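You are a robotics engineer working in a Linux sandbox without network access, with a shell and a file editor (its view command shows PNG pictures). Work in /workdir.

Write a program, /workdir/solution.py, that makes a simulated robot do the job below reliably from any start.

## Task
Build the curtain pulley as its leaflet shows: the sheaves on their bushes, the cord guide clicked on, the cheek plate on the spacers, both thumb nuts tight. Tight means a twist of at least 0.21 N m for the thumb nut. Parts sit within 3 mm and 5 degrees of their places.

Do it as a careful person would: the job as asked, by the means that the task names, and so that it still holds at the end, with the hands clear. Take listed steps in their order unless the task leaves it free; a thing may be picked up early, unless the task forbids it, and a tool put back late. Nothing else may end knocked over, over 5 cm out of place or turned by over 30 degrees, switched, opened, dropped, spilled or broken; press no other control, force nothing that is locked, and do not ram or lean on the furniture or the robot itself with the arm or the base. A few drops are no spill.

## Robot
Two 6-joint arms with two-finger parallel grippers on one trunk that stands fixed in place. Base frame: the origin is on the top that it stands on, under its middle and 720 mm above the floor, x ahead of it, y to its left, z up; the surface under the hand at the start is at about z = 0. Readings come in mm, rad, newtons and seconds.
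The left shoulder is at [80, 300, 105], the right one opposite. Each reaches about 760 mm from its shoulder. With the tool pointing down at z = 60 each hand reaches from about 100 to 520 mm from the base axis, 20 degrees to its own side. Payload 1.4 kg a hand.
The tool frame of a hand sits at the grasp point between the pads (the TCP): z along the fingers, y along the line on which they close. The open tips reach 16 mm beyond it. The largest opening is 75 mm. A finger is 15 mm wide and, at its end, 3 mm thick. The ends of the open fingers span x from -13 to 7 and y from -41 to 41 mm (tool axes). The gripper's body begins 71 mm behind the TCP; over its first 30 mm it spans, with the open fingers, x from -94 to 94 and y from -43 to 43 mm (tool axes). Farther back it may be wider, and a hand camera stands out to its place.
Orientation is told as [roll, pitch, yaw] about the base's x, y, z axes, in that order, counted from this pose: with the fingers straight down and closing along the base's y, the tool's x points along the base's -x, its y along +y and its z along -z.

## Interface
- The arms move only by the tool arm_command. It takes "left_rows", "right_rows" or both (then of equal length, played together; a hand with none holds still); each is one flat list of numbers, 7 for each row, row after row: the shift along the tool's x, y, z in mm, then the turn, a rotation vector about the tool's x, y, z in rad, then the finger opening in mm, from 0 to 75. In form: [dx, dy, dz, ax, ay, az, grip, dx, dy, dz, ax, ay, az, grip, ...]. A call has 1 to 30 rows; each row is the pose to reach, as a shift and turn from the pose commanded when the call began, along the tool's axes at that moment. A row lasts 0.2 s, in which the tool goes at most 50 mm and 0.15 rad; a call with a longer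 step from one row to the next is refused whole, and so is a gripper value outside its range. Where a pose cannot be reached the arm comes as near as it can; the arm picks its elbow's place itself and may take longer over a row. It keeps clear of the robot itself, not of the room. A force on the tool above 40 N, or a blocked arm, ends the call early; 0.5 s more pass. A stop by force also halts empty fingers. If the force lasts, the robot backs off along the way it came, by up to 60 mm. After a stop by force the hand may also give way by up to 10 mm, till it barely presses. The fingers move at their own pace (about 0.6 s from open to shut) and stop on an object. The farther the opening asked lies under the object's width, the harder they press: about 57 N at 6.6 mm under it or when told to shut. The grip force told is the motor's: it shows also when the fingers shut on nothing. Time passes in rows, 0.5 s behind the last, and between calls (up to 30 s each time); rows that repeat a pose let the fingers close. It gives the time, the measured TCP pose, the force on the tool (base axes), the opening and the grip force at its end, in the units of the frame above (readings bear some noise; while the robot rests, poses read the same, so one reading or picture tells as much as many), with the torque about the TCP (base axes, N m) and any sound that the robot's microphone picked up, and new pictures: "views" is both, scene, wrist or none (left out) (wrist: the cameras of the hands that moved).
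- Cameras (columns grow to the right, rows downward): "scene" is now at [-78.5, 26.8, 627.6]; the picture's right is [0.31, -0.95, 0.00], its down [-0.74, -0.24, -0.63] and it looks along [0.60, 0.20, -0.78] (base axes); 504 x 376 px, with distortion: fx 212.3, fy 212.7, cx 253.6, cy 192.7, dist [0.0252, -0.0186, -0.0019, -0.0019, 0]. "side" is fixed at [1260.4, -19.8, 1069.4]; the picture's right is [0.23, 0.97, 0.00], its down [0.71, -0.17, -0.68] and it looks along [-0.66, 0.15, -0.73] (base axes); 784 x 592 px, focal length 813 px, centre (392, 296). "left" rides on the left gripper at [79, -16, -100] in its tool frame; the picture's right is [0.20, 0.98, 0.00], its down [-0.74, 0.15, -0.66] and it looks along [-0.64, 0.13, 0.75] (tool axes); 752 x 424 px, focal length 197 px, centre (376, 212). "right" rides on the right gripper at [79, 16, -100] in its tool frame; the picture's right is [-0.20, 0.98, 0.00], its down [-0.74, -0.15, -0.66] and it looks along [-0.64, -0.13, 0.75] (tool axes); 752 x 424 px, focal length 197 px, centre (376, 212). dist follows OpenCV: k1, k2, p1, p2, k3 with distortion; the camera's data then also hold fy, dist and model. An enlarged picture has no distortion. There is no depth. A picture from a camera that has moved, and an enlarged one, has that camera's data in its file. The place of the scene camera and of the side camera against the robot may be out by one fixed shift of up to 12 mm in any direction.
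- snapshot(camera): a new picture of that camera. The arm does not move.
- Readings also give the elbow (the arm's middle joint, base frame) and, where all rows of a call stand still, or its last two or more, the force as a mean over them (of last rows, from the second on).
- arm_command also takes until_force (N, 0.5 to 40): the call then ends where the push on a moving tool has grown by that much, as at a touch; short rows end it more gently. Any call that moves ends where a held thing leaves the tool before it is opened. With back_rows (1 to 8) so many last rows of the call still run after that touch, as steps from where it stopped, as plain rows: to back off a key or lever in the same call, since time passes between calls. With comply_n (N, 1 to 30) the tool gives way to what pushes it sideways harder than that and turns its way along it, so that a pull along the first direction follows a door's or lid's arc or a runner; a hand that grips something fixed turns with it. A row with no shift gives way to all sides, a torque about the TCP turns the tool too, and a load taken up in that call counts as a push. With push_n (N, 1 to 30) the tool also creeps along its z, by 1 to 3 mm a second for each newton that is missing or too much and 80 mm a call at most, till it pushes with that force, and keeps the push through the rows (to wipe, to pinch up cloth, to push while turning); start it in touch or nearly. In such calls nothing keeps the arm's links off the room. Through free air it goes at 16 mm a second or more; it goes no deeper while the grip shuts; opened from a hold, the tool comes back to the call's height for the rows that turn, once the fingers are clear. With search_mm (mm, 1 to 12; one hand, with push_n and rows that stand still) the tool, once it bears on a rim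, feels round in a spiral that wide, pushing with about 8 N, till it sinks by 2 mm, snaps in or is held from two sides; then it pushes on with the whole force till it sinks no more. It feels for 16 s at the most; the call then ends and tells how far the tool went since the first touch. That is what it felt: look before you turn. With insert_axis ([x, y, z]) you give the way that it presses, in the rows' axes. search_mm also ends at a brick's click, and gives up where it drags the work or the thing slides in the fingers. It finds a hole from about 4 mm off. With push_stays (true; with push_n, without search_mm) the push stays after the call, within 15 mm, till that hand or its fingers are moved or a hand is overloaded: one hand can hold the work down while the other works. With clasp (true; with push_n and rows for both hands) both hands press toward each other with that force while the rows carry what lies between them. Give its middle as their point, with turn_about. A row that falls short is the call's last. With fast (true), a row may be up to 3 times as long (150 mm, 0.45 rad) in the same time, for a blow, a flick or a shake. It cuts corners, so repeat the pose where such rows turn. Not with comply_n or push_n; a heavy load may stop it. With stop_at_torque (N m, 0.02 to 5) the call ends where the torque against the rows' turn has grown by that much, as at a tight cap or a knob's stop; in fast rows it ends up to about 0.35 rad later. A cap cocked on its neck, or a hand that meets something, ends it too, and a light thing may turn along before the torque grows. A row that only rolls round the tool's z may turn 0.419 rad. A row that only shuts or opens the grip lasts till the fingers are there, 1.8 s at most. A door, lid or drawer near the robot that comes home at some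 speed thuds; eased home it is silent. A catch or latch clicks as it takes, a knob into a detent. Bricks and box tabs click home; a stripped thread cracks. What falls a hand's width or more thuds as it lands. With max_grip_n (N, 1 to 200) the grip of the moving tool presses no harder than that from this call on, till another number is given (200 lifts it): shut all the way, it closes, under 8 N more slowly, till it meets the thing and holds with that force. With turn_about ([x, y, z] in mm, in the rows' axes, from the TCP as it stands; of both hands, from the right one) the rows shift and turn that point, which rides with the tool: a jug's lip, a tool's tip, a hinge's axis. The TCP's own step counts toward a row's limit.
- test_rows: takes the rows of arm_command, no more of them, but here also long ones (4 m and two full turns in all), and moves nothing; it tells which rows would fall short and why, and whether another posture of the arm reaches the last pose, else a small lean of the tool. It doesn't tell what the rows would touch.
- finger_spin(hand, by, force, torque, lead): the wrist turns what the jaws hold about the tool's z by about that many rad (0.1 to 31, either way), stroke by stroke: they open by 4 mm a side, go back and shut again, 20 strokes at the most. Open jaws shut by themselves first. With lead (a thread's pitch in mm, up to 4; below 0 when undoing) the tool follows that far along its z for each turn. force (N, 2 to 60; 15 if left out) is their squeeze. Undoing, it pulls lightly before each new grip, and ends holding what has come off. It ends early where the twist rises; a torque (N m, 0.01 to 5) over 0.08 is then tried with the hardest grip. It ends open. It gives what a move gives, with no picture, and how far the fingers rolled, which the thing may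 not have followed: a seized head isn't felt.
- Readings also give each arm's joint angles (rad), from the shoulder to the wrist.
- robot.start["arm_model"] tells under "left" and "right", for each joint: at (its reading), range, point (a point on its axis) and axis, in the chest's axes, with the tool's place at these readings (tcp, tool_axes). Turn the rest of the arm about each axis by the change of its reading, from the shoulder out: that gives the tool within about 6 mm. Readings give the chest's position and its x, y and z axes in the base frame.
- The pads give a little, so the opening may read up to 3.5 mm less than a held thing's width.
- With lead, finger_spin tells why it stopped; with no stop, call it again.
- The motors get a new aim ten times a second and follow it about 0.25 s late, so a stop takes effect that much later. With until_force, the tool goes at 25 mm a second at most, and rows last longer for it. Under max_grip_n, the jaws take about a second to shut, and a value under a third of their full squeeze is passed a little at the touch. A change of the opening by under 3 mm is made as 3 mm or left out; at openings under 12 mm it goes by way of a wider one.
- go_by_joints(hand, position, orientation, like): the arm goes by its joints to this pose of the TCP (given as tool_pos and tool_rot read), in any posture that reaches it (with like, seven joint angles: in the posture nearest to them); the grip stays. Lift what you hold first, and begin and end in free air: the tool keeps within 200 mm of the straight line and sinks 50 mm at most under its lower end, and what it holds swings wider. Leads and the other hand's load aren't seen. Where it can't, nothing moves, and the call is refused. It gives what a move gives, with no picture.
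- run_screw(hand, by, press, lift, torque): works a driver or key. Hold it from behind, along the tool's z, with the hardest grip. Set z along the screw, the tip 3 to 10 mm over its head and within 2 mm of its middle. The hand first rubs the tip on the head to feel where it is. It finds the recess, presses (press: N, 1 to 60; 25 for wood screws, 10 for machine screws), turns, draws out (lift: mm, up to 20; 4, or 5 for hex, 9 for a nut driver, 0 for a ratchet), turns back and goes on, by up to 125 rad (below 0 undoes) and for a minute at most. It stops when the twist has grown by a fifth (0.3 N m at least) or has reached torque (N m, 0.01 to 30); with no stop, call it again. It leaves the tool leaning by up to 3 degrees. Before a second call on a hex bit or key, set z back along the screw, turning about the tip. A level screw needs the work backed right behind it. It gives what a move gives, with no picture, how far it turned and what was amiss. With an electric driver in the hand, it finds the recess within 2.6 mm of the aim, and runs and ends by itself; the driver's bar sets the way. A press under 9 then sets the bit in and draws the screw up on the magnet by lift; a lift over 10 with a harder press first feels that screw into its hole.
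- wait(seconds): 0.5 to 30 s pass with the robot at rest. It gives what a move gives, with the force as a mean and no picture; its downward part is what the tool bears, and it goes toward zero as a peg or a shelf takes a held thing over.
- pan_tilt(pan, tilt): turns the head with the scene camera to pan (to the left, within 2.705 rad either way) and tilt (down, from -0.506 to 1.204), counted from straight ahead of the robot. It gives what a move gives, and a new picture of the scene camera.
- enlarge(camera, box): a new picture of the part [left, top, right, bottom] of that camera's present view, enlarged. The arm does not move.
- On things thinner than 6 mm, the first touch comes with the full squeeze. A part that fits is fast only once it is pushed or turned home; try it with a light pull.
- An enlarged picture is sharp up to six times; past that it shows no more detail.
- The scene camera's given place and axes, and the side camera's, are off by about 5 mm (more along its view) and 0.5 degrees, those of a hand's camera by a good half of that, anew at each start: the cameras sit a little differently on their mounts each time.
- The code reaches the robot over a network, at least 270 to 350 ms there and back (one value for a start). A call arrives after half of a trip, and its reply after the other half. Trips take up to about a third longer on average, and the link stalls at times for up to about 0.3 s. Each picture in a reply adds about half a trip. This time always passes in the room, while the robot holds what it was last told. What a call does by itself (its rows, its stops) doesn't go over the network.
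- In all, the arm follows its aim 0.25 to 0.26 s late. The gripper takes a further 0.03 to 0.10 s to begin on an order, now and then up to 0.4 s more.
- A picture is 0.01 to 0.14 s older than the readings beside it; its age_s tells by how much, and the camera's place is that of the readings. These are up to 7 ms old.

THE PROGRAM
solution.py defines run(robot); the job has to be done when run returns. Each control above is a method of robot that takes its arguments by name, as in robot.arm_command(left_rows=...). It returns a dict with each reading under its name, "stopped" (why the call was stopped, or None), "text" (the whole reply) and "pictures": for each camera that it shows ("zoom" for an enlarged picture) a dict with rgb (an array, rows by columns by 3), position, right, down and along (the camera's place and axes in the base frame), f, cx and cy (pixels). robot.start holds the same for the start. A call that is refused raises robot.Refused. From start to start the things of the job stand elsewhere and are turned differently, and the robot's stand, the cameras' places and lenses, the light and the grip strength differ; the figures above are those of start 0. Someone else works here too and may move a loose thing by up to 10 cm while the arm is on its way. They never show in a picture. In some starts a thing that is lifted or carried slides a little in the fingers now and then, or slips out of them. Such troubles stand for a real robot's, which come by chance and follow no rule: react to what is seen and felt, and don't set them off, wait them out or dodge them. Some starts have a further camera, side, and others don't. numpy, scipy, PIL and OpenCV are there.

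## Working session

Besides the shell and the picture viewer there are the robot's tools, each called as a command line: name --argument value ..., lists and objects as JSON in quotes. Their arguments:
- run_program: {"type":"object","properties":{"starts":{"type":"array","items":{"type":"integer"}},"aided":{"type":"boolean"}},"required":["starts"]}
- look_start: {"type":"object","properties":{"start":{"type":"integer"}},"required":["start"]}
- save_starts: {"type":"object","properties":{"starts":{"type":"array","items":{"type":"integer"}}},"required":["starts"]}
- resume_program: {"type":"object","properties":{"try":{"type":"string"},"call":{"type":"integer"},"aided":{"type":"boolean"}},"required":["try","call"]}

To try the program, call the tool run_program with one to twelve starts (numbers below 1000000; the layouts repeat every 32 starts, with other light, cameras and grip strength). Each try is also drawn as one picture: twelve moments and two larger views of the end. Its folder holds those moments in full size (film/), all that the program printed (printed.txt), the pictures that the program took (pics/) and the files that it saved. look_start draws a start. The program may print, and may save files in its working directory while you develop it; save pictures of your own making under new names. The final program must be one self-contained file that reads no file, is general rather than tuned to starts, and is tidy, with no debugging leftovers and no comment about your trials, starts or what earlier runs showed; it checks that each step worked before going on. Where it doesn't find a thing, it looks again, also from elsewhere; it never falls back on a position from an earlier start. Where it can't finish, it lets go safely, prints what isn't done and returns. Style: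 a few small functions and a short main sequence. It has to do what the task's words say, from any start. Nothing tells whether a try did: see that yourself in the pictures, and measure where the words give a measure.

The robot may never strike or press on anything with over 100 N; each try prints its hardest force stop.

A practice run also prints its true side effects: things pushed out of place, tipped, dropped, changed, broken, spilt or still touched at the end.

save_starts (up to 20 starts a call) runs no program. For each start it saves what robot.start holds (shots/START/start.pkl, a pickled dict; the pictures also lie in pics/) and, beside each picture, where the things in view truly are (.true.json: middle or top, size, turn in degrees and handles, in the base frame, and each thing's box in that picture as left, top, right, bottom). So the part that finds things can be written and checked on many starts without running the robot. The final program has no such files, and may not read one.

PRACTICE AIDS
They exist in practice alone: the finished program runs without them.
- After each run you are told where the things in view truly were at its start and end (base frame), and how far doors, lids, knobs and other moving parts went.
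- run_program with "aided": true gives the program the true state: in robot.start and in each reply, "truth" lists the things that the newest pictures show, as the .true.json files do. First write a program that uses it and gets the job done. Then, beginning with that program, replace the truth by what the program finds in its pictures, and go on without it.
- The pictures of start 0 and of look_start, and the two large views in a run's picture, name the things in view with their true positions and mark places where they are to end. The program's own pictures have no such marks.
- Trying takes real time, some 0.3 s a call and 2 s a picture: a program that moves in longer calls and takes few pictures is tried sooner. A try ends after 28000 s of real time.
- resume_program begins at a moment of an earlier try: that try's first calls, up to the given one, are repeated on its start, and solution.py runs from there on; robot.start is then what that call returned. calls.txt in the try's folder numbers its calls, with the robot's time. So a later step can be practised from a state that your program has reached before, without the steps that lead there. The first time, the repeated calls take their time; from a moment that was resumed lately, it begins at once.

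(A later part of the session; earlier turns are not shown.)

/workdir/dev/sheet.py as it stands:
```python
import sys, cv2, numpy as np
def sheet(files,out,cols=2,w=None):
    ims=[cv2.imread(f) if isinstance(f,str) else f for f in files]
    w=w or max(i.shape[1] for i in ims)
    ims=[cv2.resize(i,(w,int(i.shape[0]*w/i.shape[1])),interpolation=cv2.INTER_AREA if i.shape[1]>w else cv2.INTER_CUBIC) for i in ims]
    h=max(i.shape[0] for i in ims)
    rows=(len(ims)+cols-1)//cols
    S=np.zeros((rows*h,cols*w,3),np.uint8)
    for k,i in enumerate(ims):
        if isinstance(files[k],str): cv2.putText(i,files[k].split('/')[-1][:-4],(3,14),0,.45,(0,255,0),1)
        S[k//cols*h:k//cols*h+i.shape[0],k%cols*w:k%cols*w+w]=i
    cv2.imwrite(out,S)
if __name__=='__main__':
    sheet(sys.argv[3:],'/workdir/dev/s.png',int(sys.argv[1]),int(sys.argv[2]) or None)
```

View /workdir/dev/s.png

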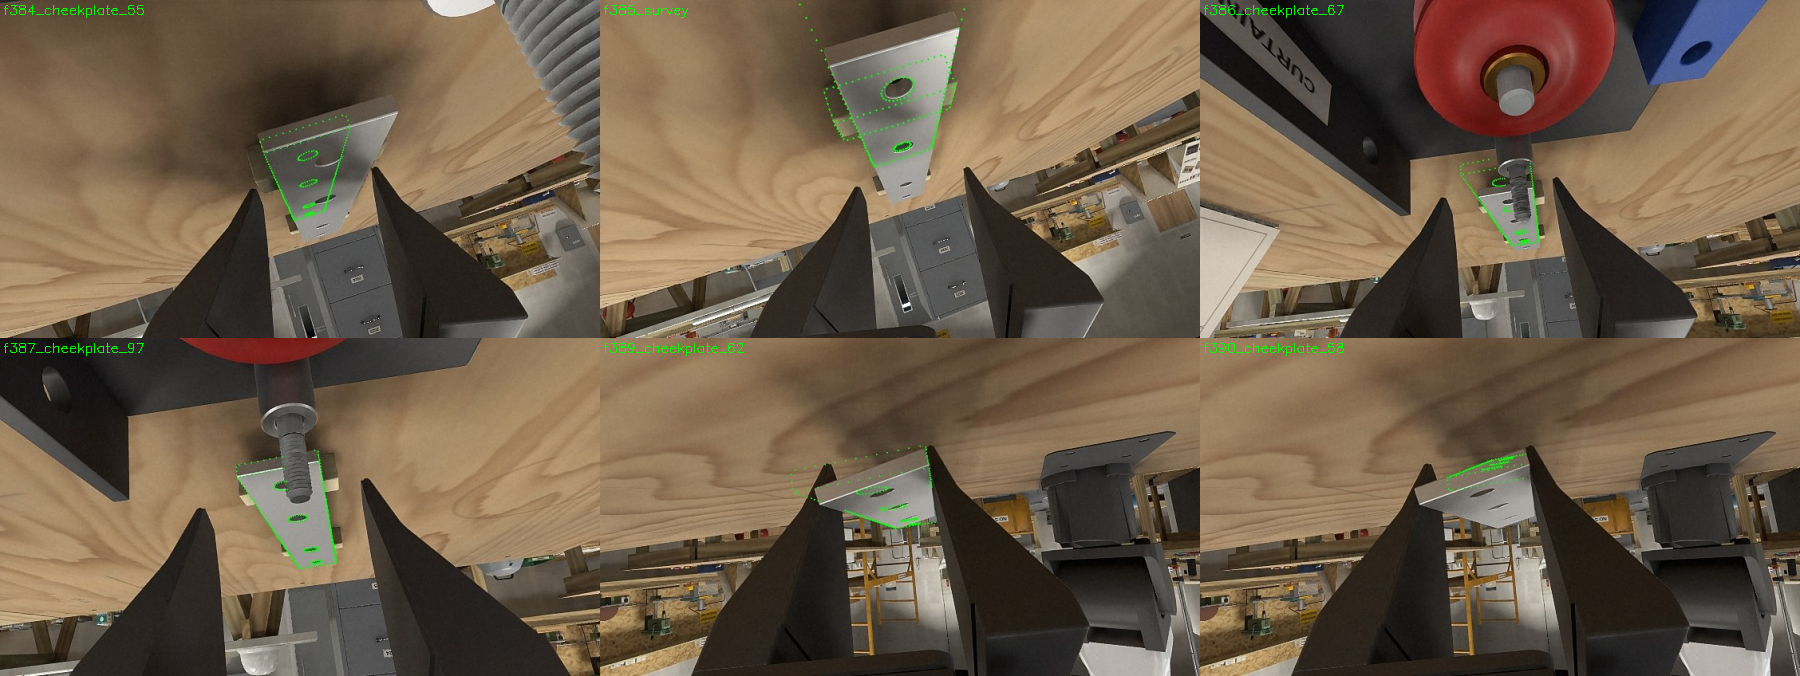

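```bash
cd /workdir; awk '/CHECKPOINT 406/,0' runs/070_start121/trace.txt | grep -v "cpu\|explore\|fit frame" | cut -c1-140 | sed -n '26,50p';  python3 dev/sheet.py 3 600 runs/066_start163/f260* runs/066_start195/f305* runs/052_start67/f225* runs/070_start121/f21[468]* runs/070_start121/f22[126]*
```

```text
 809.5    push [ 352.2 -132.2   69.4] off [-1.7 -0.   2.9] [-0.6 -0.3  0.4] F 3 [-1.4 -0.7  2.1] T [ 0.05 -0.01  0.01]
 809.5    fit cheek plate [210] 0.91 [ 0.27  0.   -0.1  -0.09 -0.86 -0.05]
 809.5   sight [ 1.3  2.2 26. ] tilt [-0.4 -0.3  0.6]
 815.6    push [ 352.8 -133.5   69.3] off [-1.2  0.8  0.1] [0.3 0.4 0.7] F 3 [-2.3 -1.8  1.2] T [ 0.26 -0.01  0.06]
 815.6    fit cheek plate [212] 0.87 [ 0.27 -0.04 -0.13 -0.09 -1.64 -0.07]
 815.6   sight [ 1.5  0.2 22.1] tilt [ 0.4 -2.1  0.5]
 815.6 work_down  right ('cheek plate', (0, 0, 32))  22.1
 819.2    STOPPED stopped in row 7 (right hand): the force on the tool changed by as muc
 819.2    push [ 352.  -133.8   44.3] off [-0.7  2.  16.9] [ 1.  -0.9  0.6] F 0 [ 1.   1.2 -0.9] T [-0.02  0.03  0.04]
 819.2    fit cheek plate [214] 0.86 [-0.46  0.18  0.87 -0.05 -7.38 -0.11]
 819.2   sight [ 1.2  0.3 14.6] tilt [-0.7 -8.4  0.5]
 821.5    push [ 351.3 -131.8   61.2] off [ 0.   0.  -0.4] [-0.3  0.3  0.1] F 0 [ 0.8 -0.9  0.5] T [ 0.12  0.05 -0.05]
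 824.5    push [ 349.5 -124.9   95.6] off [-2.2 -2.1 -2.1] [-1.   0.8  0. ] F 0 [-0.5 -0.7 -0.5] T [ 0.03 -0.01  0.  ]
 824.5    fit cheek plate [217] 0.79 [-0.2  -0.03 -2.76 -0.18  1.89  0.02]
 824.5   seated [ 0.  -2.  18.2] tilt [4.5 0.4]
 824.5 come_over  ('cheek plate', (0, 0, 32)) 18.25
 829.1    fit cheek plate [221] 0.58 [-0.22  0.2  -0.96  0.32  0.31 -0.02]
 829.1   seated NONE
 829.1 !! Trouble: the cheek plate is not seen on its pins.
 841.2 survey 
 853.4 found [('nut', 0, 190, -5, 9), ('nut', 0, 209, -487, 9)] frame [ 354.53 -131.06] leaflet [ 638.74 -100.56] -88.6 MISSING ['cheek plat
 853.4 come_over  ('cheek plate', (0, 0, 32)) 10
 879.5    fit cheek plate [226] 0.56 [ 3.26 -0.4   2.2   0.16 -0.28 -0.1 ]
 879.5   seated NONE
 920.2 found [('nut', 0, 190, -5, 9), ('nut', 0, 209, -487, 9)] frame [ 354.53 -131.06] leaflet [ 638.74 -100.56] -88.6 MISSING ['cheek plat
```

View /workdir/dev/s.png

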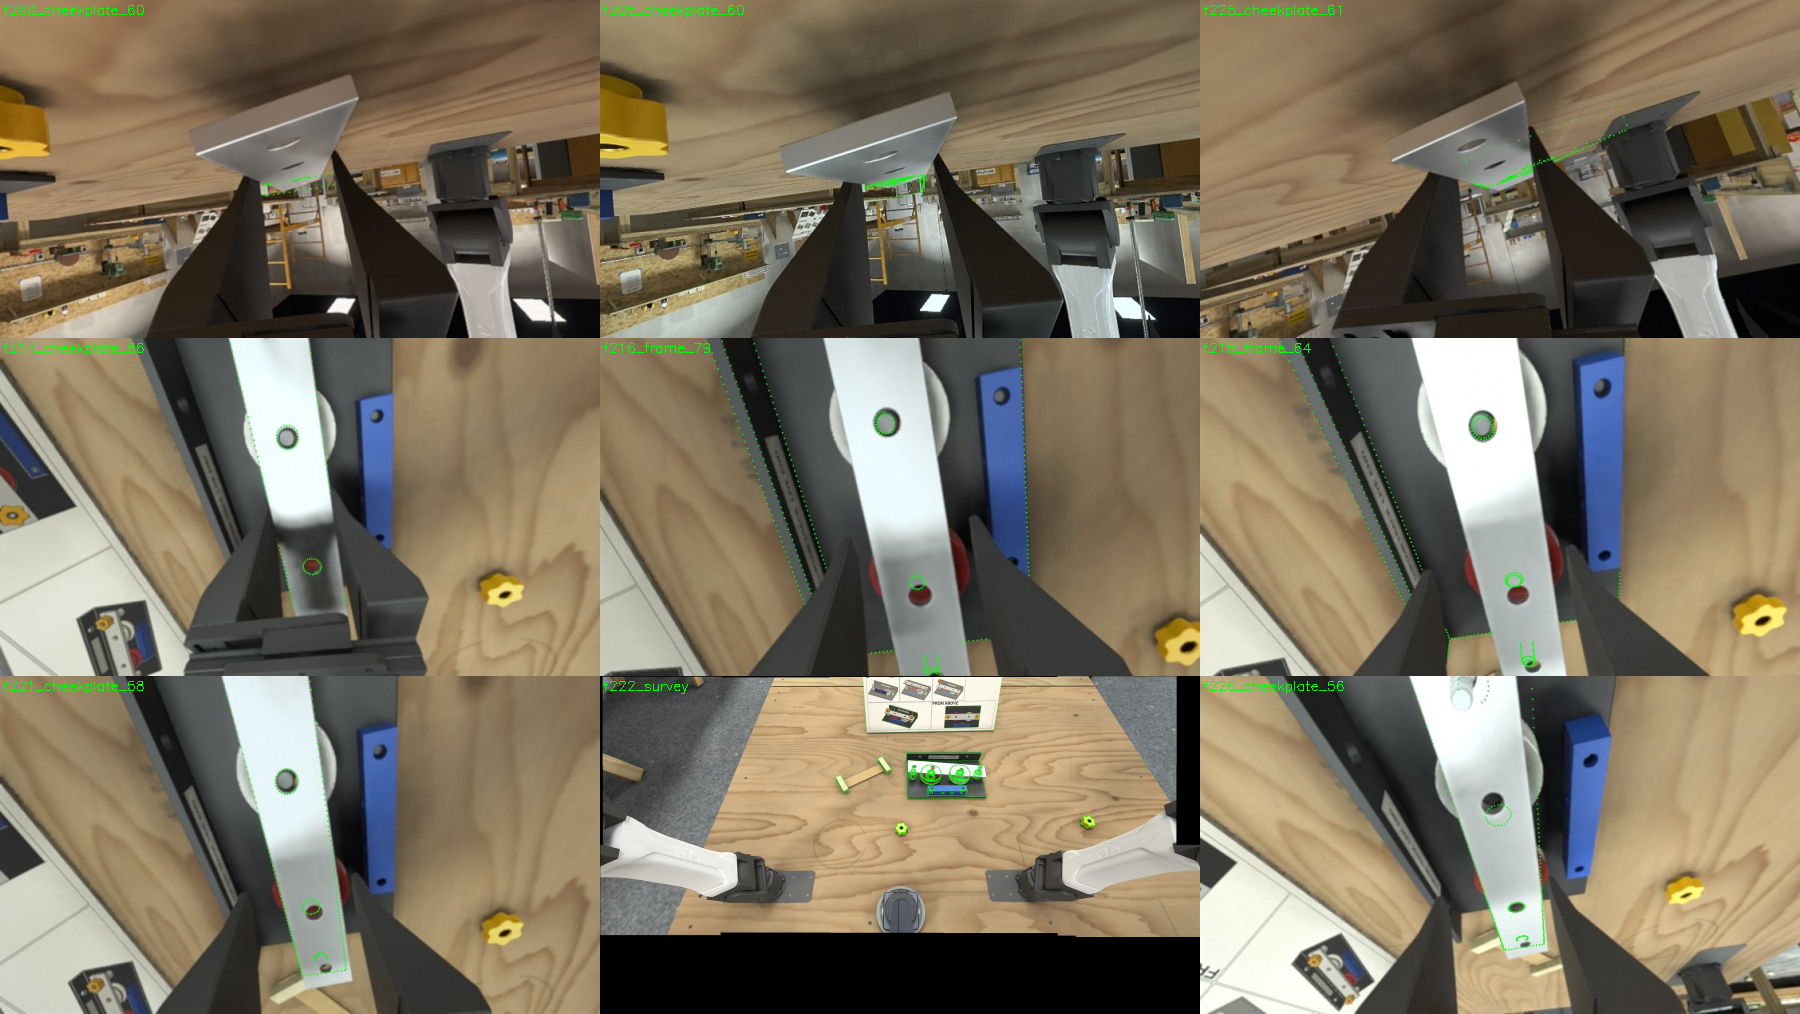

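```bash
cd /workdir; ls; wc -l src/*.py; cat src/a_base.py src/b_kin.py src/c_vision.py
```

```text
dev
pics
runs
shots
solution.py
src
src_031
src_033
src_034
src_040
src_051
src_052
src_053
src_059
src_066
src_070
src_old
start0
    65 src/a_base.py
    36 src/b_kin.py
   228 src/c_vision.py
    95 src/d_things.py
   163 src/e_find.py
   146 src/f_arm.py
   252 src/g_plan.py
   203 src/h_work.py
   372 src/i_hands.py
    67 src/w_main.py
    28 src/x_collect.py
    36 src/x_collect2.py
    21 src/x_collect3.py
    44 src/x_devarm.py
    10 src/x_far.py
    22 src/x_jit.py
   133 src/x_log.py
    21 src/x_main1.py
    38 src/x_main2.py
    36 src/x_osc.py
    19 src/x_probe.py
    21 src/x_stiff.py
    21 src/x_survey.py
    38 src/x_t1.py
    26 src/x_t2.py
    28 src/x_t3.py
    23 src/x_t4.py
  2192 total
import collections
import contextlib
import copy
import functools
import itertools

import cv2
import numpy as np
from scipy.optimize import least_squares
from scipy.spatial import ConvexHull
from scipy.spatial.transform import Rotation

EX, EY, EZ = np.eye(3)
DOWN = np.diag([-1.0, 1.0, -1.0])
RANDOM = np.random.default_rng(0)


def turn(vector):
    return cv2.Rodrigues(np.asarray(vector, float))[0]


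def turn_of(matrix):
    return Rotation.from_matrix(matrix[:3, :3]).as_rotvec()


def pose(place=(0, 0, 0), axes=np.eye(3)):
    T = np.eye(4)
    T[:3, :3], T[:3, 3] = axes, place
    return T


def inv(T):
    return pose(-T[:3, :3].T @ T[:3, 3], T[:3, :3].T)


def apply(T, points):
    return np.asarray(points, float) @ T[:3, :3].T + T[:3, 3]


def shifted(T, shift):
    return pose(T[:3, 3] + shift, T[:3, :3])


def norm(v):
    return np.linalg.norm(v, axis=-1)


def unit(v):
    return v / np.maximum(norm(v), 1e-9)[..., None]


def blend(A, B, s):
    return pose(A[:3, 3] + s * (B[:3, 3] - A[:3, 3]), A[:3, :3] @ turn(s * turn_of(inv(A) @ B)))


def yawed(angle, place=(0, 0, 0)):
    return pose(place, turn(EZ * angle))


def heading(T):
    return np.arctan2(T[1, 0], T[0, 0])


def levelled(T, z=0):
    return yawed(heading(T), (*T[:2, 3], z))


SHOULDER, UPPER, FORE, FORE_BEND, WRIST, HAND, CRANK = (20.0, 105.0), 264.0, 252.2, 0.240, 73.9, 166.4, 44.2
LIMITS = np.array([[-2.5, 2.5], [-1.53, 2.05], [0.3, 3.05], [-1.53, 1.53], [-1.53, 1.53], [-2.05, 2.05]])
AXES, STIFFNESS = (EZ, EY, EY, EY, EX, EZ), np.array([80, 80, 80, 20, 20, 20]) * 1000.0


def links(side, q):
    """Poses of the six links and, last, of the tool, for joint angles in this program's own convention."""
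    steps = [((60, 300 * side, 0), EZ * q[0]), ((SHOULDER[0], 0, SHOULDER[1]), EY * q[1]),
             ((0, 0, UPPER), EY * (q[2] - FORE_BEND)), ((0, 0, FORE), EY * (q[3] + FORE_BEND)),
             ((0, 0, WRIST), EX * q[4]), ((0, 0, 0), EZ * q[5]), ((CRANK, 0, HAND), (0, 0, 0))]
    chain = [np.eye(4)]
    for place, vector in steps:
        chain.append(chain[-1] @ pose(place, turn(vector)))
    return chain[1:]


def joints(side, T):
    """Joint angles that put the tool at T; beyond the arm's length, those of the stretched arm."""
    w = apply(T, (-CRANK, 0, -HAND)) - (60, 300 * side, 0)
    yaw = np.arctan2(w[1], w[0])
    R = turn(-EZ * yaw) @ T[:3, :3]
    pitch, lean = np.arctan2(R[0, 2], R[2, 2]) % (2 * np.pi), -np.arcsin(np.clip(R[1, 2], -1, 1))
    roll = np.arctan2(R[1, 0], R[1, 1])
    x, z = np.hypot(w[0], w[1]) - SHOULDER[0] - WRIST * np.sin(pitch), w[2] - SHOULDER[1] - WRIST * np.cos(pitch)
    cosine = (x * x + z * z - UPPER ** 2 - FORE ** 2) / (2 * UPPER * FORE)
    bend = np.arccos(np.clip(cosine, -1, 1))
    shoulder = np.arctan2(x, z) - np.arctan2(FORE * np.sin(bend), UPPER + FORE * np.cos(bend))
    return np.array([yaw, shoulder, bend + FORE_BEND, pitch - shoulder - bend - FORE_BEND, lean, roll])


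def give(side, q, force):
    """How far the soft joints have to be told beyond q for the tool to push with a force."""
    *chain, tool = links(side, q)
    return np.array([L[:3, :3] @ axis @ np.cross(tool[:3, 3] - L[:3, 3], force) for L, axis in zip(chain, AXES)]) / STIFFNESS


class Shape:
    """A rigid thing: turned bodies along its z, boxes, drawn lines such as rims, and rods and hulls without edges."""

    def __init__(self, turned=(), boxes=(), lines=(), rods=(), hulls=(), step=1.5):
        self.rods, self.sides, lines = list(rods), [], list(lines)
        hulls = list(hulls) + [corners(*box) for box in boxes]
        self.hulls = [np.unique(ConvexHull(hull).equations.round(6), axis=0) for hull in hulls]
        for (x, y), profile in turned:
            lines += [circle((x, y, z), r) for r, z in profile]
            for (r0, z0), (r1, z1) in zip(profile, profile[1:]):
                if z1 > z0:
                    self.rods.append((x, y, min(r0, r1), z0, z1))
                if z1 > z0 and r0 == r1:
                    self.sides += [(x, y, z, r0) for z in np.arange(z0 + step / 2, z1, step)]
        for (x0, y0, z0), (x1, y1, z1) in boxes:
            ring = [(x0, y0), (x1, y0), (x1, y1), (x0, y1), (x0, y0)]
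            lines += [[(x, y, z) for x, y in ring] for z in (z0, z1)]
            lines += [[(x, y, z0), (x, y, z1)] for x, y in ring[:4]]
        points, ways = [], []
        for line in lines:
            for a, b in zip(np.array(line, float), np.array(line, float)[1:]):
                n = int(norm(b - a) / (2 * step)) + 1
                points += [a + (b - a) * (k + 0.5) / n for k in range(n)]
                ways += [unit(b - a)] * n
        self.points, self.ways, self.sides = np.reshape(points, (-1, 3)), np.reshape(ways, (-1, 3)), np.reshape(self.sides, (-1, 4))
        self.radius = max(norm(p) for p in itertools.chain(points, *hulls, [(x, y, z) for x, y, _, _, z in self.rods]))

    def joined(self, other, place):
        """This shape with another one that is set at a place on it."""
        both, (x, y, z) = copy.copy(self), place
        both.points, both.ways = np.vstack([self.points, other.points + place]), np.vstack([self.ways, other.ways])
        both.sides = np.vstack([self.sides, other.sides + (x, y, z, 0)])
        both.rods = self.rods + [np.add(rod, (x, y, 0, z, z)) for rod in other.rods]
        both.hulls = self.hulls + [faces @ inv(pose(place)) for faces in other.hulls]
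        return both

    def edges(self, eye):
        """Points and directions of all edges, with the limbs of the round bodies as seen from eye."""
        toward = eye[:2] - self.sides[:, :2]
        angle, spread = np.arctan2(toward[:, 1], toward[:, 0]), np.arccos(np.minimum(self.sides[:, 3] / norm(toward), 1))
        limbs = [self.sides[:, :3] + self.sides[:, 3:] * np.c_[np.cos(a), np.sin(a), 0 * a]
                 for a in (angle + spread, angle - spread)]
        return np.vstack([self.points] + limbs), np.vstack([self.ways, np.tile(EZ, (2 * len(angle), 1))])

    def hides(self, points, eye, grow=-0.12):
        """Which points lie behind or within this shape, seen from eye."""
        ray = eye - points
        ray[np.abs(ray) < 1e-6] = 1e-6
        hidden = np.zeros(len(points), bool)
        for faces in self.hulls:
            rate = ray @ faces[:, :3].T + 1e-9
            cut = (grow - points @ faces[:, :3].T - faces[:, 3]) / rate
            hidden |= np.where(rate < 0, cut, 0).max(1, initial=0) < np.where(rate > 0, cut, 1).min(1, initial=1)
        flat = (ray[:, :2] ** 2).sum(1)
        for x, y, r, z0, z1 in self.rods:
            a, b = (z0 - grow - points[:, 2]) / ray[:, 2], (z1 + grow - points[:, 2]) / ray[:, 2]
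            first, last = np.maximum(np.minimum(a, b), 0), np.minimum(np.maximum(a, b), 1)
            off = points[:, :2] - (x, y)
            nearest = np.clip(-(off * ray[:, :2]).sum(1) / flat, first, last)
            hidden |= (first < last) & (norm(off + nearest[:, None] * ray[:, :2]) < r + grow)
        return hidden

    def distance(self, points):
        """How far each point lies outside this shape, at least."""
        x, y, r, z0, z1 = np.reshape(self.rods, (-1, 5, 1)).transpose(1, 0, 2)
        rods = np.maximum(np.hypot(points[:, 0] - x, points[:, 1] - y) - r, np.maximum(z0 - points[:, 2], points[:, 2] - z1))
        return np.vstack([rods] + [(points @ faces[:, :3].T + faces[:, 3]).max(1) for faces in self.hulls]).min(0)


def corners(low, high):
    return list(itertools.product(*zip(low, high)))


def circle(centre, radius, u=EX, v=EY):
    n = int(np.clip(radius * 4, 24, 80))
    angle = np.linspace(0, 2 * np.pi, n + 1)[:, None]
    return np.array(centre) + (u * np.cos(angle) + v * np.sin(angle)) * radius / np.cos(np.pi / n)


class View:
    """A picture without distortion and the pose of its camera."""

    def __init__(self, picture, camera=None):
        self.rgb, self.f, self.centre = picture["rgb"], picture["f"], np.array([picture["cx"], picture["cy"]]) - 0.5
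        self.told = pose(picture["position"], np.c_[picture["right"], picture["down"], picture["along"]])
        self.camera = self.told if camera is None else camera
        self.image = cv2.GaussianBlur(np.sqrt(self.rgb.astype(np.float32) + 8) * 22, (0, 0), 0.7)
        self.size = np.array(self.rgb.shape[1::-1])

    def around(self, place, radius):
        """The part of the picture that shows a ball around a place."""
        middle, half = self.project(place), radius * self.f / max(apply(inv(self.camera), place)[2], 20) * 1.3 + 12
        low = np.clip(middle - half, 0, self.size - 24).astype(int)
        high = np.clip(middle + half, low + 24, self.size).astype(int)
        part = copy.copy(self)
        part.rgb, part.image = self.rgb[low[1]:high[1], low[0]:high[0]], self.image[low[1]:high[1], low[0]:high[0]]
        part.centre, part.size = self.centre - low, high - low
        return part

    def project(self, points):
        p = apply(inv(self.camera), points)
        return p[..., :2] / np.maximum(p[..., 2:], 1e-3) * self.f + self.centre

    def ray(self, pixels):
        p = (np.asarray(pixels, float) - self.centre) / self.f
        return np.concatenate([p, np.ones_like(p[..., :1])], -1) @ self.camera[:3, :3].T

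    def on_level(self, pixels, z):
        ray = self.ray(pixels)
        return self.camera[:3, 3] + ray * (z - self.camera[2, 3]) / ray[..., 2:]

    def within(self, pixels, border=2):
        return np.all((pixels > border) & (pixels < self.size - 1 - border), -1)

    def sample(self, pixels, image=None):
        p = np.asarray(pixels, np.float32).reshape(len(pixels), -1, 2)
        values = cv2.remap(self.image if image is None else image, p, None, cv2.INTER_LINEAR, None, cv2.BORDER_REPLICATE)
        return values.reshape(np.shape(pixels)[:-1] + (-1,))

    def outline(self, shape, T, others=()):
        """The edge points of a shape at T that this view shows: their places, pixels and normals in the picture."""
        eye = self.camera[:3, 3]
        points, ways = shape.edges(apply(inv(T), eye))
        seen = ~shape.hides(points, apply(inv(T), eye))
        points, ways = apply(T, points[seen]), ways[seen] @ T[:3, :3].T
        seen = self.within(self.project(points))
        for other, U in others:
            seen &= ~other.hides(apply(inv(U), points), apply(inv(U), eye), 0.3)
        pixels = self.project(points[seen])
        way = unit(self.project(points[seen] + 0.1 * ways[seen]) - pixels)
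        return points[seen], pixels, np.c_[-way[:, 1], way[:, 0]]

    def edge_offsets(self, pixels, normals, reach):
        """How far along each normal the likeliest edge lies, and how clear it is from 0 to 1."""
        step = max(0.5, reach / 16)
        offsets = np.arange(-reach - 2 * step, reach + 2.1 * step, step)
        line = pixels[:, None] + offsets[:, None] * normals[:, None]
        way = np.c_[normals[:, 1], -normals[:, 0]][:, None]
        profile = sum(self.sample(line + s * way) for s in (-1.5, 0, 1.5)) / 3
        slope = norm(profile[:, 2:] - profile[:, :-2]) / (2 * step) / np.sqrt(3)
        before, here, after = slope[:, :-2], slope[:, 1:-1], slope[:, 2:]
        clear = here / (here + 6) * (here >= before) * (here > after)
        k = np.argmax(clear * np.exp(-0.7 * (offsets[2:-2] / reach) ** 2), 1)
        before, here, after, clear = (a[np.arange(len(k)), k] for a in (before, here, after, clear))
        between = 0.5 * (before - after) / np.minimum(before - 2 * here + after, -1e-6)
        return offsets[2:-2][k] + np.clip(between, -1, 1) * step, clear


def refine(views, shape, T, spread, others=(), reach=4.0, axes=np.eye(3)):
    """Fit a shape to the edges in the views. Returns its pose and the share of its outline that lies on edges.

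    spread: how far the pose may lie from T, as three shifts and three turns in the given axes.
    """
    prior, scaled = T, np.kron(np.eye(2), T[:3, :3].T @ axes) / spread
    stiff = scaled @ scaled.T
    for shrink in (1, 1, 0.6, 0.35, 0.2, 0.1, 0, 0):
        rows, gaps, weights, widths = [], [], [], []
        for view in views:
            points, pixels, normals = view.outline(shape, T, others)
            if len(points) < 8:
                continue
            scale = view.f / norm(points - view.camera[:3, 3]).mean()
            width = max(2.0, reach * shrink * scale)
            gap, clear = view.edge_offsets(pixels, normals, width)
            slope = np.stack([((view.project(points + 0.01 * axis) - pixels) * normals).sum(1) * 100
                              for axis in T[:3, :3].T], 1)
            rows.append(np.c_[slope, np.cross(apply(inv(T), points), slope)])
            gaps.append(gap)
            weights.append(clear)
            widths.append(np.full(len(gap), width))
        if not rows:
            return T, 0.0
        J, gap, clear, width = (np.concatenate(a) for a in (rows, gaps, weights, widths))
        back = inv(T) @ prior
        change = np.zeros(6)
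        for narrow in (0.6, 0.4, 0.3, 0.3):
            weight = clear ** 2 / (1 + ((gap - J @ change) / (narrow * width)) ** 2) ** 2 / (0.5 * width) ** 2
            pull = J.T @ (gap * weight) + stiff @ np.r_[back[:3, 3], turn_of(back)]
            change = np.linalg.solve(J.T @ (J * weight[:, None]) + stiff, pull)
        T = T @ pose(change[:3], turn(change[3:]))
    return T, float(np.mean((np.abs(gap - J @ change) < 1.2) * np.minimum(clear * 2, 1)))


def edge_maps(view, shrink):
    """How clear an edge is at each place of the shrunken picture, for each of twelve directions of its normal."""
    small = cv2.GaussianBlur(cv2.resize(view.image, None, fx=1 / shrink, fy=1 / shrink, interpolation=cv2.INTER_AREA), (0, 0), 0.6)
    gx, gy = cv2.Sobel(small, -1, 1, 0) / 8, cv2.Sobel(small, -1, 0, 1) / 8
    xx, yy, xy = (gx * gx).mean(2), (gy * gy).mean(2), (gx * gy).mean(2)
    strength, angle = np.sqrt(xx + yy), 0.5 * np.arctan2(2 * xy, xx - yy)
    maps = []
    for k in range(12):
        clear = strength / (strength + 8) * np.cos(angle - k * np.pi / 12) ** 8
        maps.append(cv2.GaussianBlur(clear - cv2.blur(clear, (7, 7)) * 0.7, (0, 0), 0.7).astype(np.float32))
    return maps


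def seek(view, shape, guesses, radius, others=(), level=False, keep=3):
    """The poses, best first, at which a shape's outline matches the picture within radius of the guesses.

    The shape is shifted across the line of sight, or with level, at its height.
    """
    eye, start = view.camera[:3, 3], guesses[0][:3, 3]
    scale = view.f / max(apply(inv(view.camera), start)[2], 20)
    extent = np.ptp(shape.points, axis=0).max()
    shrink = max(1.0, scale * max(0.6, extent / 150))
    maps, reach = edge_maps(view, shrink), int(radius * scale / shrink) + 1
    maps = [np.pad(m, reach + 1) for m in maps]
    falloff = 1 - 0.25 * (np.mgrid[-reach:reach + 1, -reach:reach + 1] ** 2).sum(0) / reach ** 2
    found = []
    for T in guesses:
        _, pixels, normals = view.outline(shape, T, others)
        if len(pixels) < 12:
            continue
        every = len(pixels) // 250 + 1
        cells = np.rint((pixels[::every] + 0.5) / shrink - 0.5).astype(int) + 1
        kinds = np.rint(np.arctan2(normals[::every, 1], normals[::every, 0]) * 12 / np.pi).astype(int) % 12
        score = sum(maps[k][v:v + 2 * reach + 1, u:u + 2 * reach + 1] for k, (u, v) in zip(kinds, cells))
        score = score * falloff / len(cells)
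        for _ in range(keep):
            v, u = np.unravel_index(np.argmax(score), score.shape)
            middle = apply(T, shape.points.mean(0))
            pixel = view.project(middle) + (np.array([u, v]) - reach) * shrink
            place = view.on_level(pixel, middle[2]) if level else eye + unit(view.ray(pixel)) * norm(middle - eye)
            found.append((score[v, u], shifted(T, place - middle)))
            score[max(v - 3, 0):v + 4, max(u - 3, 0):u + 4] = -1
    return [T for _, T in sorted(found, key=lambda f: -f[0])[:keep]]
```

```bash
cd /workdir; cat src/d_things.py src/e_find.py
```

```text
def star(z):
    angle = np.linspace(0, 2 * np.pi, 73)
    radius = 13.87 + 1.71 * np.cos(6 * angle)
    return np.c_[radius * np.cos(angle), radius * np.sin(angle), np.full(73, z)]


def resting(height, *ways, about=EY):
    """The ways in which a part may rest, each given by its tilt in degrees, its middle's height, its width and tips."""
    return [Rest(pose((0, 0, z), turn(about * np.radians(tilt))) @ pose((0, 0, -height / 2)), width, tips)
            for tilt, z, width, tips in ways]


# width: what the fingers meet; tips: how far over the ground the fingertips hold it.
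Rest = collections.namedtuple("Rest", "T width tips")
# period: the turn about its z after which a part looks the same, 0 if round; rests: the upright one first.
Kind = collections.namedtuple("Kind", "name shape colour size period rests")
# place: where the part's underside ends up on the frame; entry: the height at which it meets its pins.
Seat = collections.namedtuple("Seat", "kind place entry")

STUDS, AXLES, PEGS, DECK, BATTENS = 92.0, 41.0, (42.0, -53.0), 8.0, 16.0
THREAD, PITCH, TIGHT = 8.5, 1.25, 0.4  # mm of thread under a nut that is dropped on, mm a turn, and N m to turn it to
FRAME = Shape(
    [((s * x, y), [(r, DECK), (r, top - bevel), (r - 1, top)]) for s in (-1, 1)
     for x, y, r, top, bevel in ((STUDS, 0, 4, 58, 2), (AXLES, 0, 5, 40, 1), (*PEGS, 3, 22, 1))],
    [((-109.7, -67.8, 2), (109.7, 66, 7.8)), ((-109.7, 60.1, 7.8), (109.7, 66, 41.6))])
LEAN = pose(axes=turn(EX * np.radians(62)))
LEAFLET = Shape(
    lines=[apply(LEAN, [(u, v, 0) for u, v in outline + outline[:1]]) for outline in (
        [(-210, 3), (210, 3), (210, 300), (-210, 300)], [(45, 13), (157, 13), (157, 83), (45, 83)],
        [(-124, 91), (-44, 66), (-44, 50), (-68, 14), (-159, 43), (-130, 70)])],
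    hulls=[[(x, y, z) for x in (-210, 210) for y, z in ((0, 0), (141, 265), (146, 265), (5, 0))],
           [(x, y, z) for x in (-140, 140) for y, z in ((5, 0), (112, 200), (193, 0))],
           corners((-210, 5, 0), (210, 193, 3))], step=3)
BEHIND = Shape(hulls=[corners((-600, 280, 0), (600, 900, 270))])  # out of sight behind the leaflet: to be kept out of
REST = Shape(boxes=[((x, -27.5, 0), (x + 17.5, 27.5, BATTENS)) for x in (-77.5, 60)])
MAST = Shape(rods=[(0, 0, 45, 0, 110), (0, 0, 22, 110, 250)])
SHEAVE = Shape([((0, 0), [(28.5, 0.55), (28.5, 3.45)]), ((0, 0), [(28.5, 14.5), (28.5, 17.4), (27.9, 18)])],
               lines=[circle((0, 0, 18), 10.35)], rods=[(0, 0, 22, 1, 17)], step=0.8)
BUSH = Kind("bush", Shape([((0, 0), [(13, 0.5), (13, 2.5), (12.5, 3)]), ((0, 0), [(9, 3), (9, 23.4), (8.4, 24)])],
                          lines=[circle((0, 0, z), r) for r, z in ((5.5, 0.5), (5.5, 23.4), (6.1, 24))], step=0.6),
            "bronze", (26, 18, 24), 0, resting(24, (0, 12, 18, 8), (101, 11, 18, 3), (180, 12, 26, 12)))
RED = Kind("red sheave", SHEAVE, "red", (57, 57, 18), 0, resting(18, (0, 9, 57, 0.5)))
WHITE = RED._replace(name="white sheave", colour="pale")
SPACER = Kind("spacer", Shape([((0, 0), [(8.45, 0), (9, 0.6), (9, 23.4), (8.45, 24)])],
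                              lines=[circle((0, 0, z), 5.05) for z in (0, 24)], step=0.6),
              "grey", (18, 18, 24), 0, resting(24, (0, 12, 18, 7), (90, 9, 18, 3)))
GUIDE = Kind("cord guide", Shape(
    boxes=[((-52, -8.9, 0.1), (52, 8.9, 21.9))],
    lines=[circle((x, y, 11), 4.1, EX, EZ) for x in (-13, 13) for y in (-8.9, 8.9)]
    + [circle((x, 0, z), 3.6) for x in (-PEGS[0], PEGS[0]) for z in (0.1, 21.9)], step=0.8),
    "blue", (104, 18, 22), np.pi, resting(22, (0, 11, 18, 10), (90, 9, 22, 9), about=EX))
PLATE = Kind("cheek plate", Shape(
    boxes=[((-110, -18.9, 0), (110, 18.9, 6))],
    lines=[circle((s * x, 0, z), r) for s in (-1, 1) for x, r in ((AXLES, 6), (STUDS, 4.95)) for z in (0, 6)]),
    "pale", (220, 38, 6), np.pi, resting(6, (0, 3, 38, -4)))
NUT = Kind("thumb nut", Shape([((0, 0), [(8.5, 0.2), (8.5, 6)])], lines=[star(6.4), star(17.6)]
                              + [circle((0, 0, z), 4.7) for z in (0.2, 17.6)], rods=[(0, 0, 13.2, 6.4, 17.6)], step=0.6),
           "yellow", (31, 28, 18), np.pi / 3, resting(18, (0, 9, 30, 4), (90, 14.5, 30, 5), (180, 9, 30, 2)))
STEPS = ([Seat(BUSH, (x, 0, DECK), 40) for x in (-AXLES, AXLES)]
         + [Seat(kind, (x, 0, 11), 32) for kind, x in ((RED, -AXLES), (WHITE, AXLES))]
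         + [Seat(SPACER, (x, 0, DECK), 58) for x in (-STUDS, STUDS)]
         + [Seat(GUIDE, (0, PEGS[1], DECK), 22), Seat(PLATE, (0, 0, 32), 58)]
         + [Seat(NUT, (x, 0, 38), 58) for x in (-STUDS, STUDS)])


class Failure(Exception):
    """A step did not work out."""


class Thing:
    """A loose part in one of its rests, at the place and heading of a pose. Its stance is the ground under it."""

    def __init__(self, kind, rest, T, ground=0):
        self.kind, self.rest, self.upright = kind, rest, abs(rest.T[2, 2]) > 0.99
        angle = np.subtract(*(np.arctan2(U[1, 0 if self.upright else 2], U[0, 0 if self.upright else 2]) for U in (T, rest.T)))
        self.stance = yawed(angle, (*middle_of(kind, T)[:2], ground))
        self.T = self.stance @ rest.T
        self.middle = middle_of(kind, self.T)


def middle_of(kind, T):
    return apply(T, EZ * kind.size[2] / 2)


def is_bar(kind):
    return kind.period == np.pi


def variants(kind, T):
    """The poses that may pass for T at a glance: a nut with its lobes turned, or the plate slid on by a hole."""
    if kind is PLATE:
        return [T @ pose(EX * x) for x in (0, 2 * AXLES, -2 * AXLES, STUDS - AXLES, AXLES - STUDS)]
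    return [T @ yawed(a) for a in np.linspace(0, kind.period, 8, endpoint=False)] if kind is NUT else [T]


FLAT, LOOSE, UPRIGHT = [15, 15, 15, 0.01, 0.01, 0.1], [30, 30, 30, 0.1, 0.1, 0.1], [30, 30, 3, 0.005, 0.005, 0.1]


def stitch(tiles):
    """One picture from enlarged parts of the same view."""
    f = np.mean([t["f"] for t in tiles])
    corners = np.array([(np.array([(0, 0), t["rgb"].shape[1::-1]]) - (t["cx"], t["cy"])) * f / t["f"] for t in tiles])
    low = corners[:, 0].min(0)
    size = tuple((corners[:, 1].max(0) - low).astype(int))
    total, weights = np.zeros(size[::-1] + (3,), np.float32), np.full(size[::-1], 1e-3, np.float32)
    for tile, (corner, _) in zip(tiles, corners):
        k = f / tile["f"]
        move = np.c_[np.eye(2) * k, corner - low + (k - 1) / 2]
        ramps = [np.minimum(np.arange(n), np.arange(n)[::-1]) for n in tile["rgb"].shape[:2]]
        weight = cv2.warpAffine(np.minimum.outer(*ramps).astype(np.float32), move, size)
        total += cv2.warpAffine(tile["rgb"], move, size, flags=cv2.INTER_CUBIC) * weight[..., None]
        weights += weight
    return dict(tiles[0], rgb=(total / weights[..., None] + 0.5).astype(np.uint8), f=f, cx=-low[0], cy=-low[1])


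def colour_masks(view):
    """Where the picture has each of the parts' colours, judged against the wood of the top."""
    logs = np.log(cv2.GaussianBlur(view.rgb, (0, 0), 0.8).astype(np.float32) + 10)
    tones = np.dstack([logs[..., 0] - logs[..., 1], logs[..., 2] - logs[..., 1], logs.mean(2)])
    some = tones[::5, ::5].reshape(-1, 3)
    warmth = some[:, 0] - some[:, 1]
    wood = np.median(some[warmth > 0.6 * np.percentile(warmth, 90)], 0)
    red, blue, light = np.moveaxis(tones - wood, 2, 0)
    plain = (blue > 0.14) & (blue < 0.45) & (red < -0.06)
    return {"red": (red > 0.35) & (blue > -0.05), "blue": (blue > 0.5) & (red < -0.25),
            "yellow": (blue < -0.2) & (red < 0.15), "bronze": (blue < -0.22) & (red > 0.02),
            "grey": plain, "pale": plain & (light > -0.05), "dark": plain & (light < -0.05)}


def blobs(view, mask, height, width, count, others=()):
    """The places at a height where a patch of that width stands out from its surroundings in a mask."""
    step = max(1.5, width / 10)
    grid = np.stack(np.meshgrid(np.arange(-120, 880, step), np.arange(-720, 720, step), [height]), -1)[:, :, 0]
    pixels = view.project(grid)
    plan = view.sample(pixels, mask.astype(np.float32))[..., 0] * view.within(pixels)
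    score = cv2.GaussianBlur(plan, (0, 0), 0.35 * width / step) - cv2.GaussianBlur(plan, (0, 0), 0.9 * width / step)
    span = int(width / step) | 1
    peaks = (score == cv2.dilate(score, np.ones((span, span)))) & (score > 0.03)
    places = grid[peaks][np.argsort(-score[peaks])]
    for other, U in others:
        places = places[~other.hides(apply(inv(U), places), apply(inv(U), view.camera[:3, 3]), 2)]
    return places[:count]


def best_fit(view, shape, guesses, radius, spread=FLAT, others=(), level=True, reach=2.5, keep=3, axes=np.eye(3)):
    """The pose near the guesses at which a shape fits best, and its score."""
    middle = apply(guesses[0], shape.points.mean(0))
    part = view.around(middle, radius + norm(shape.points - shape.points.mean(0)).max())
    fits = [refine([part], shape, T, spread, others, reach, axes) for T in seek(part, shape, guesses, radius, others, level, keep)]
    return max(fits, key=lambda fit: fit[1], default=(guesses[0], 0.0))


def polish(view, shape, poses, spread, others, axes=np.eye(3)):
    """The best of close fits from nearer and farther than some poses, as edges side by side may pass for one another."""
    rays = [(T, unit(apply(T, shape.points.mean(0)) - view.camera[:3, 3])) for T in poses]
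    fits = [refine([view], shape, shifted(T, ray * s), spread, others, 1, axes) for T, ray in rays for s in (0, -2, 2, -4, 4)]
    return max(fits, key=lambda fit: fit[1])


def find_frame(view, shape, last):
    """The pose of the frame, whose shape includes what is on it: near where it last was, or else at a dark patch."""
    for place in [last[:3, 3] for _ in range(last is not None)] + list(blobs(view, colour_masks(view)["dark"], DECK, 130, 4)):
        guesses = [yawed(a, place * (1, 1, 0)) for a in np.radians(np.arange(0, 360, 4))]
        T, score = best_fit(view, shape, guesses, 50 if last is None else 110, reach=4)
        if score > 0.55:
            return T
    return None


def find_leaflet(view, others):
    """The leaflet's pose, or None: where its face best covers what is pale and the most of its edges fit."""
    eye, pale = view.camera[:3, 3], colour_masks(view)["pale"].astype(np.float32) - 0.4
    grid = np.mgrid[0:view.size[1]:4, 0:view.size[0]:4][::-1].transpose(1, 2, 0)
    shown = shows(view, eye + 1500 * unit(view.ray(grid.reshape(-1, 2))), others).reshape(grid.shape[:2])
    pale *= cv2.resize(shown.astype(np.float32), tuple(view.size))
    sheet = np.array([(u, v, 0) for u in np.linspace(-231, 231, 12) for v in np.linspace(-15, 315, 12)])
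    inside = (np.abs(sheet[:, 0]) < 210) & (np.abs(sheet[:, 1] - 150) < 150)
    weights = np.where(inside, 1 / inside.sum(), -0.7 / (~inside).sum())
    places, covers = np.array([(x, y, 0) for x in range(250, 800, 15) for y in range(-400, 400, 15)]), []
    for face in (yawed(a) @ LEAN for a in np.radians(np.arange(-200, 21, 5))):
        facing = places[(eye - places) @ face[:3, 2] > 100]
        scores = view.sample(view.project(apply(face, sheet) + facing[:, None]), pale)[..., 0] @ weights if len(facing) else []
        covers += [(scores[k], yawed(heading(face), facing[k])) for k in np.argsort(scores)[-12:]]
    fits = []
    for _, T in sorted(covers, key=lambda option: -option[0])[:300]:
        T, score = refine([view], LEAFLET, T, UPRIGHT, others, 25)
        fits.append((len(view.outline(LEAFLET, T, others)[0]) * (score - 0.72), T))
    evidence, T = max(fits, key=lambda fit: fit[0])
    return levelled(T) if evidence > 15 else None


def coloured(view, mask, shape, T):
    """The share of a shape's picture that a mask covers."""
    area = np.zeros(view.size[::-1], np.uint8)
    cv2.fillConvexPoly(area, cv2.convexHull(view.project(apply(T, shape.points)).astype(np.int32)), 1)
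    return mask[area > 0].sum() / max(area.sum(), 1)


def has_bore(view, thing):
    """Whether the end of a spacer that faces the camera is a bright ring round a dark hole."""
    z = 24.0 * (apply(inv(thing.T), view.camera[:3, 3])[2] > 12)
    hole, ring = (view.sample(view.project(apply(thing.T, circle((0, 0, z), r)))).mean(1) for r in (2, 7))
    return np.percentile(ring, 15) > 1.2 * np.median(hole)


def fit_thing(view, kind, rest, place, others):
    """The part in one rest that best fits near a place on the ground, and its score."""
    period = kind.period if abs(rest.T[2, 2]) > 0.99 or is_bar(kind) else 2 * np.pi
    guesses = [yawed(a, place) @ rest.T for a in np.arange(0, period + 0.01, min(0.2, 10 / kind.size[0]))]
    spread, ground = [8, 8, 0.1, 0.003, 0.003, 0.2 if period else 0.001], place[2]
    T, score = best_fit(view, kind.shape, guesses, 0.5 * kind.size[0] + 10, spread, others)
    if kind is PLATE:
        flat = pose(view.on_level(view.project(T[:3, 3]), 0), T[:3, :3])
        (T, score), (flat, other) = (best_fit(view, kind.shape, variants(kind, G), 15, spread, others, keep=5) for G in (T, flat))
        battens = refine([view], REST, levelled(T), [3, 2, 0.1, 0.003, 0.003, 0.01], others + [(kind.shape, T)], 2)[1]
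        if other > score + battens - 0.5:
            T, score, ground = flat, other, 0
    shown = len(view.outline(kind.shape, T, others)[0]) / max(len(view.outline(kind.shape, T)[0]), 40)
    thing = Thing(kind, rest, T, ground)
    if kind is SPACER:
        score += 0.1 if has_bore(view, thing) else -0.1
    return thing, score * min(shown / 0.6, 1) + 0.12 * (kind.shape is SHEAVE)


def find_parts(view, masks, kind, frame, others):
    """The parts of a kind that a view shows, each with a score."""
    found, mask = [], masks[kind.colour]
    for place in blobs(view, mask, min(kind.size[1:]), kind.size[1], 16 if kind.colour in ("grey", "pale") else 6, others):
        if any(norm(thing.middle[:2] - place[:2]) < kind.size[0] / 2 and score > 0.9 for thing, score in found):
            continue
        on_deck = FRAME.distance(apply(inv(frame), [(*place[:2], 5)]))[0] < 0
        best, place[2] = (None, 0.7), BATTENS if kind is PLATE else DECK * on_deck
        for rest in kind.rests:
            if best[1] < 0.9:
                thing, score = fit_thing(view, kind, rest, place, others)
                if score > best[1] + 0.03 and coloured(view, mask, kind.shape, thing.T) > 0.15:
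                    best = (thing, score)
        found += [best] if best[0] else []
    return found


def panorama(robot, camera, lens, places, times):
    """An enlarged view, tile by tile, of the part of a camera's picture that shows some places."""
    pixels = np.clip(lens.project(places), 0, lens.size - 1)
    tile, low = (lens.size / times).astype(int), pixels.min(0).astype(int)
    cells = np.unique((pixels - low) // (tile - 3), axis=0)
    boxes = [[int(a) for a in (*corner, *(corner + tile))] for corner in np.minimum(low + cells * (tile - 3), lens.size - tile)]
    return View(stitch([robot.enlarge(camera=camera, box=box)["pictures"]["zoom"] for box in boxes]), lens.camera)


def shows(view, places, others):
    """Which places a view shows."""
    shown = view.within(view.project(places), 12)
    for shape, T in others:
        shown &= ~shape.hides(apply(inv(T), places), apply(inv(T), view.camera[:3, 3]), 10)
    return shown
```

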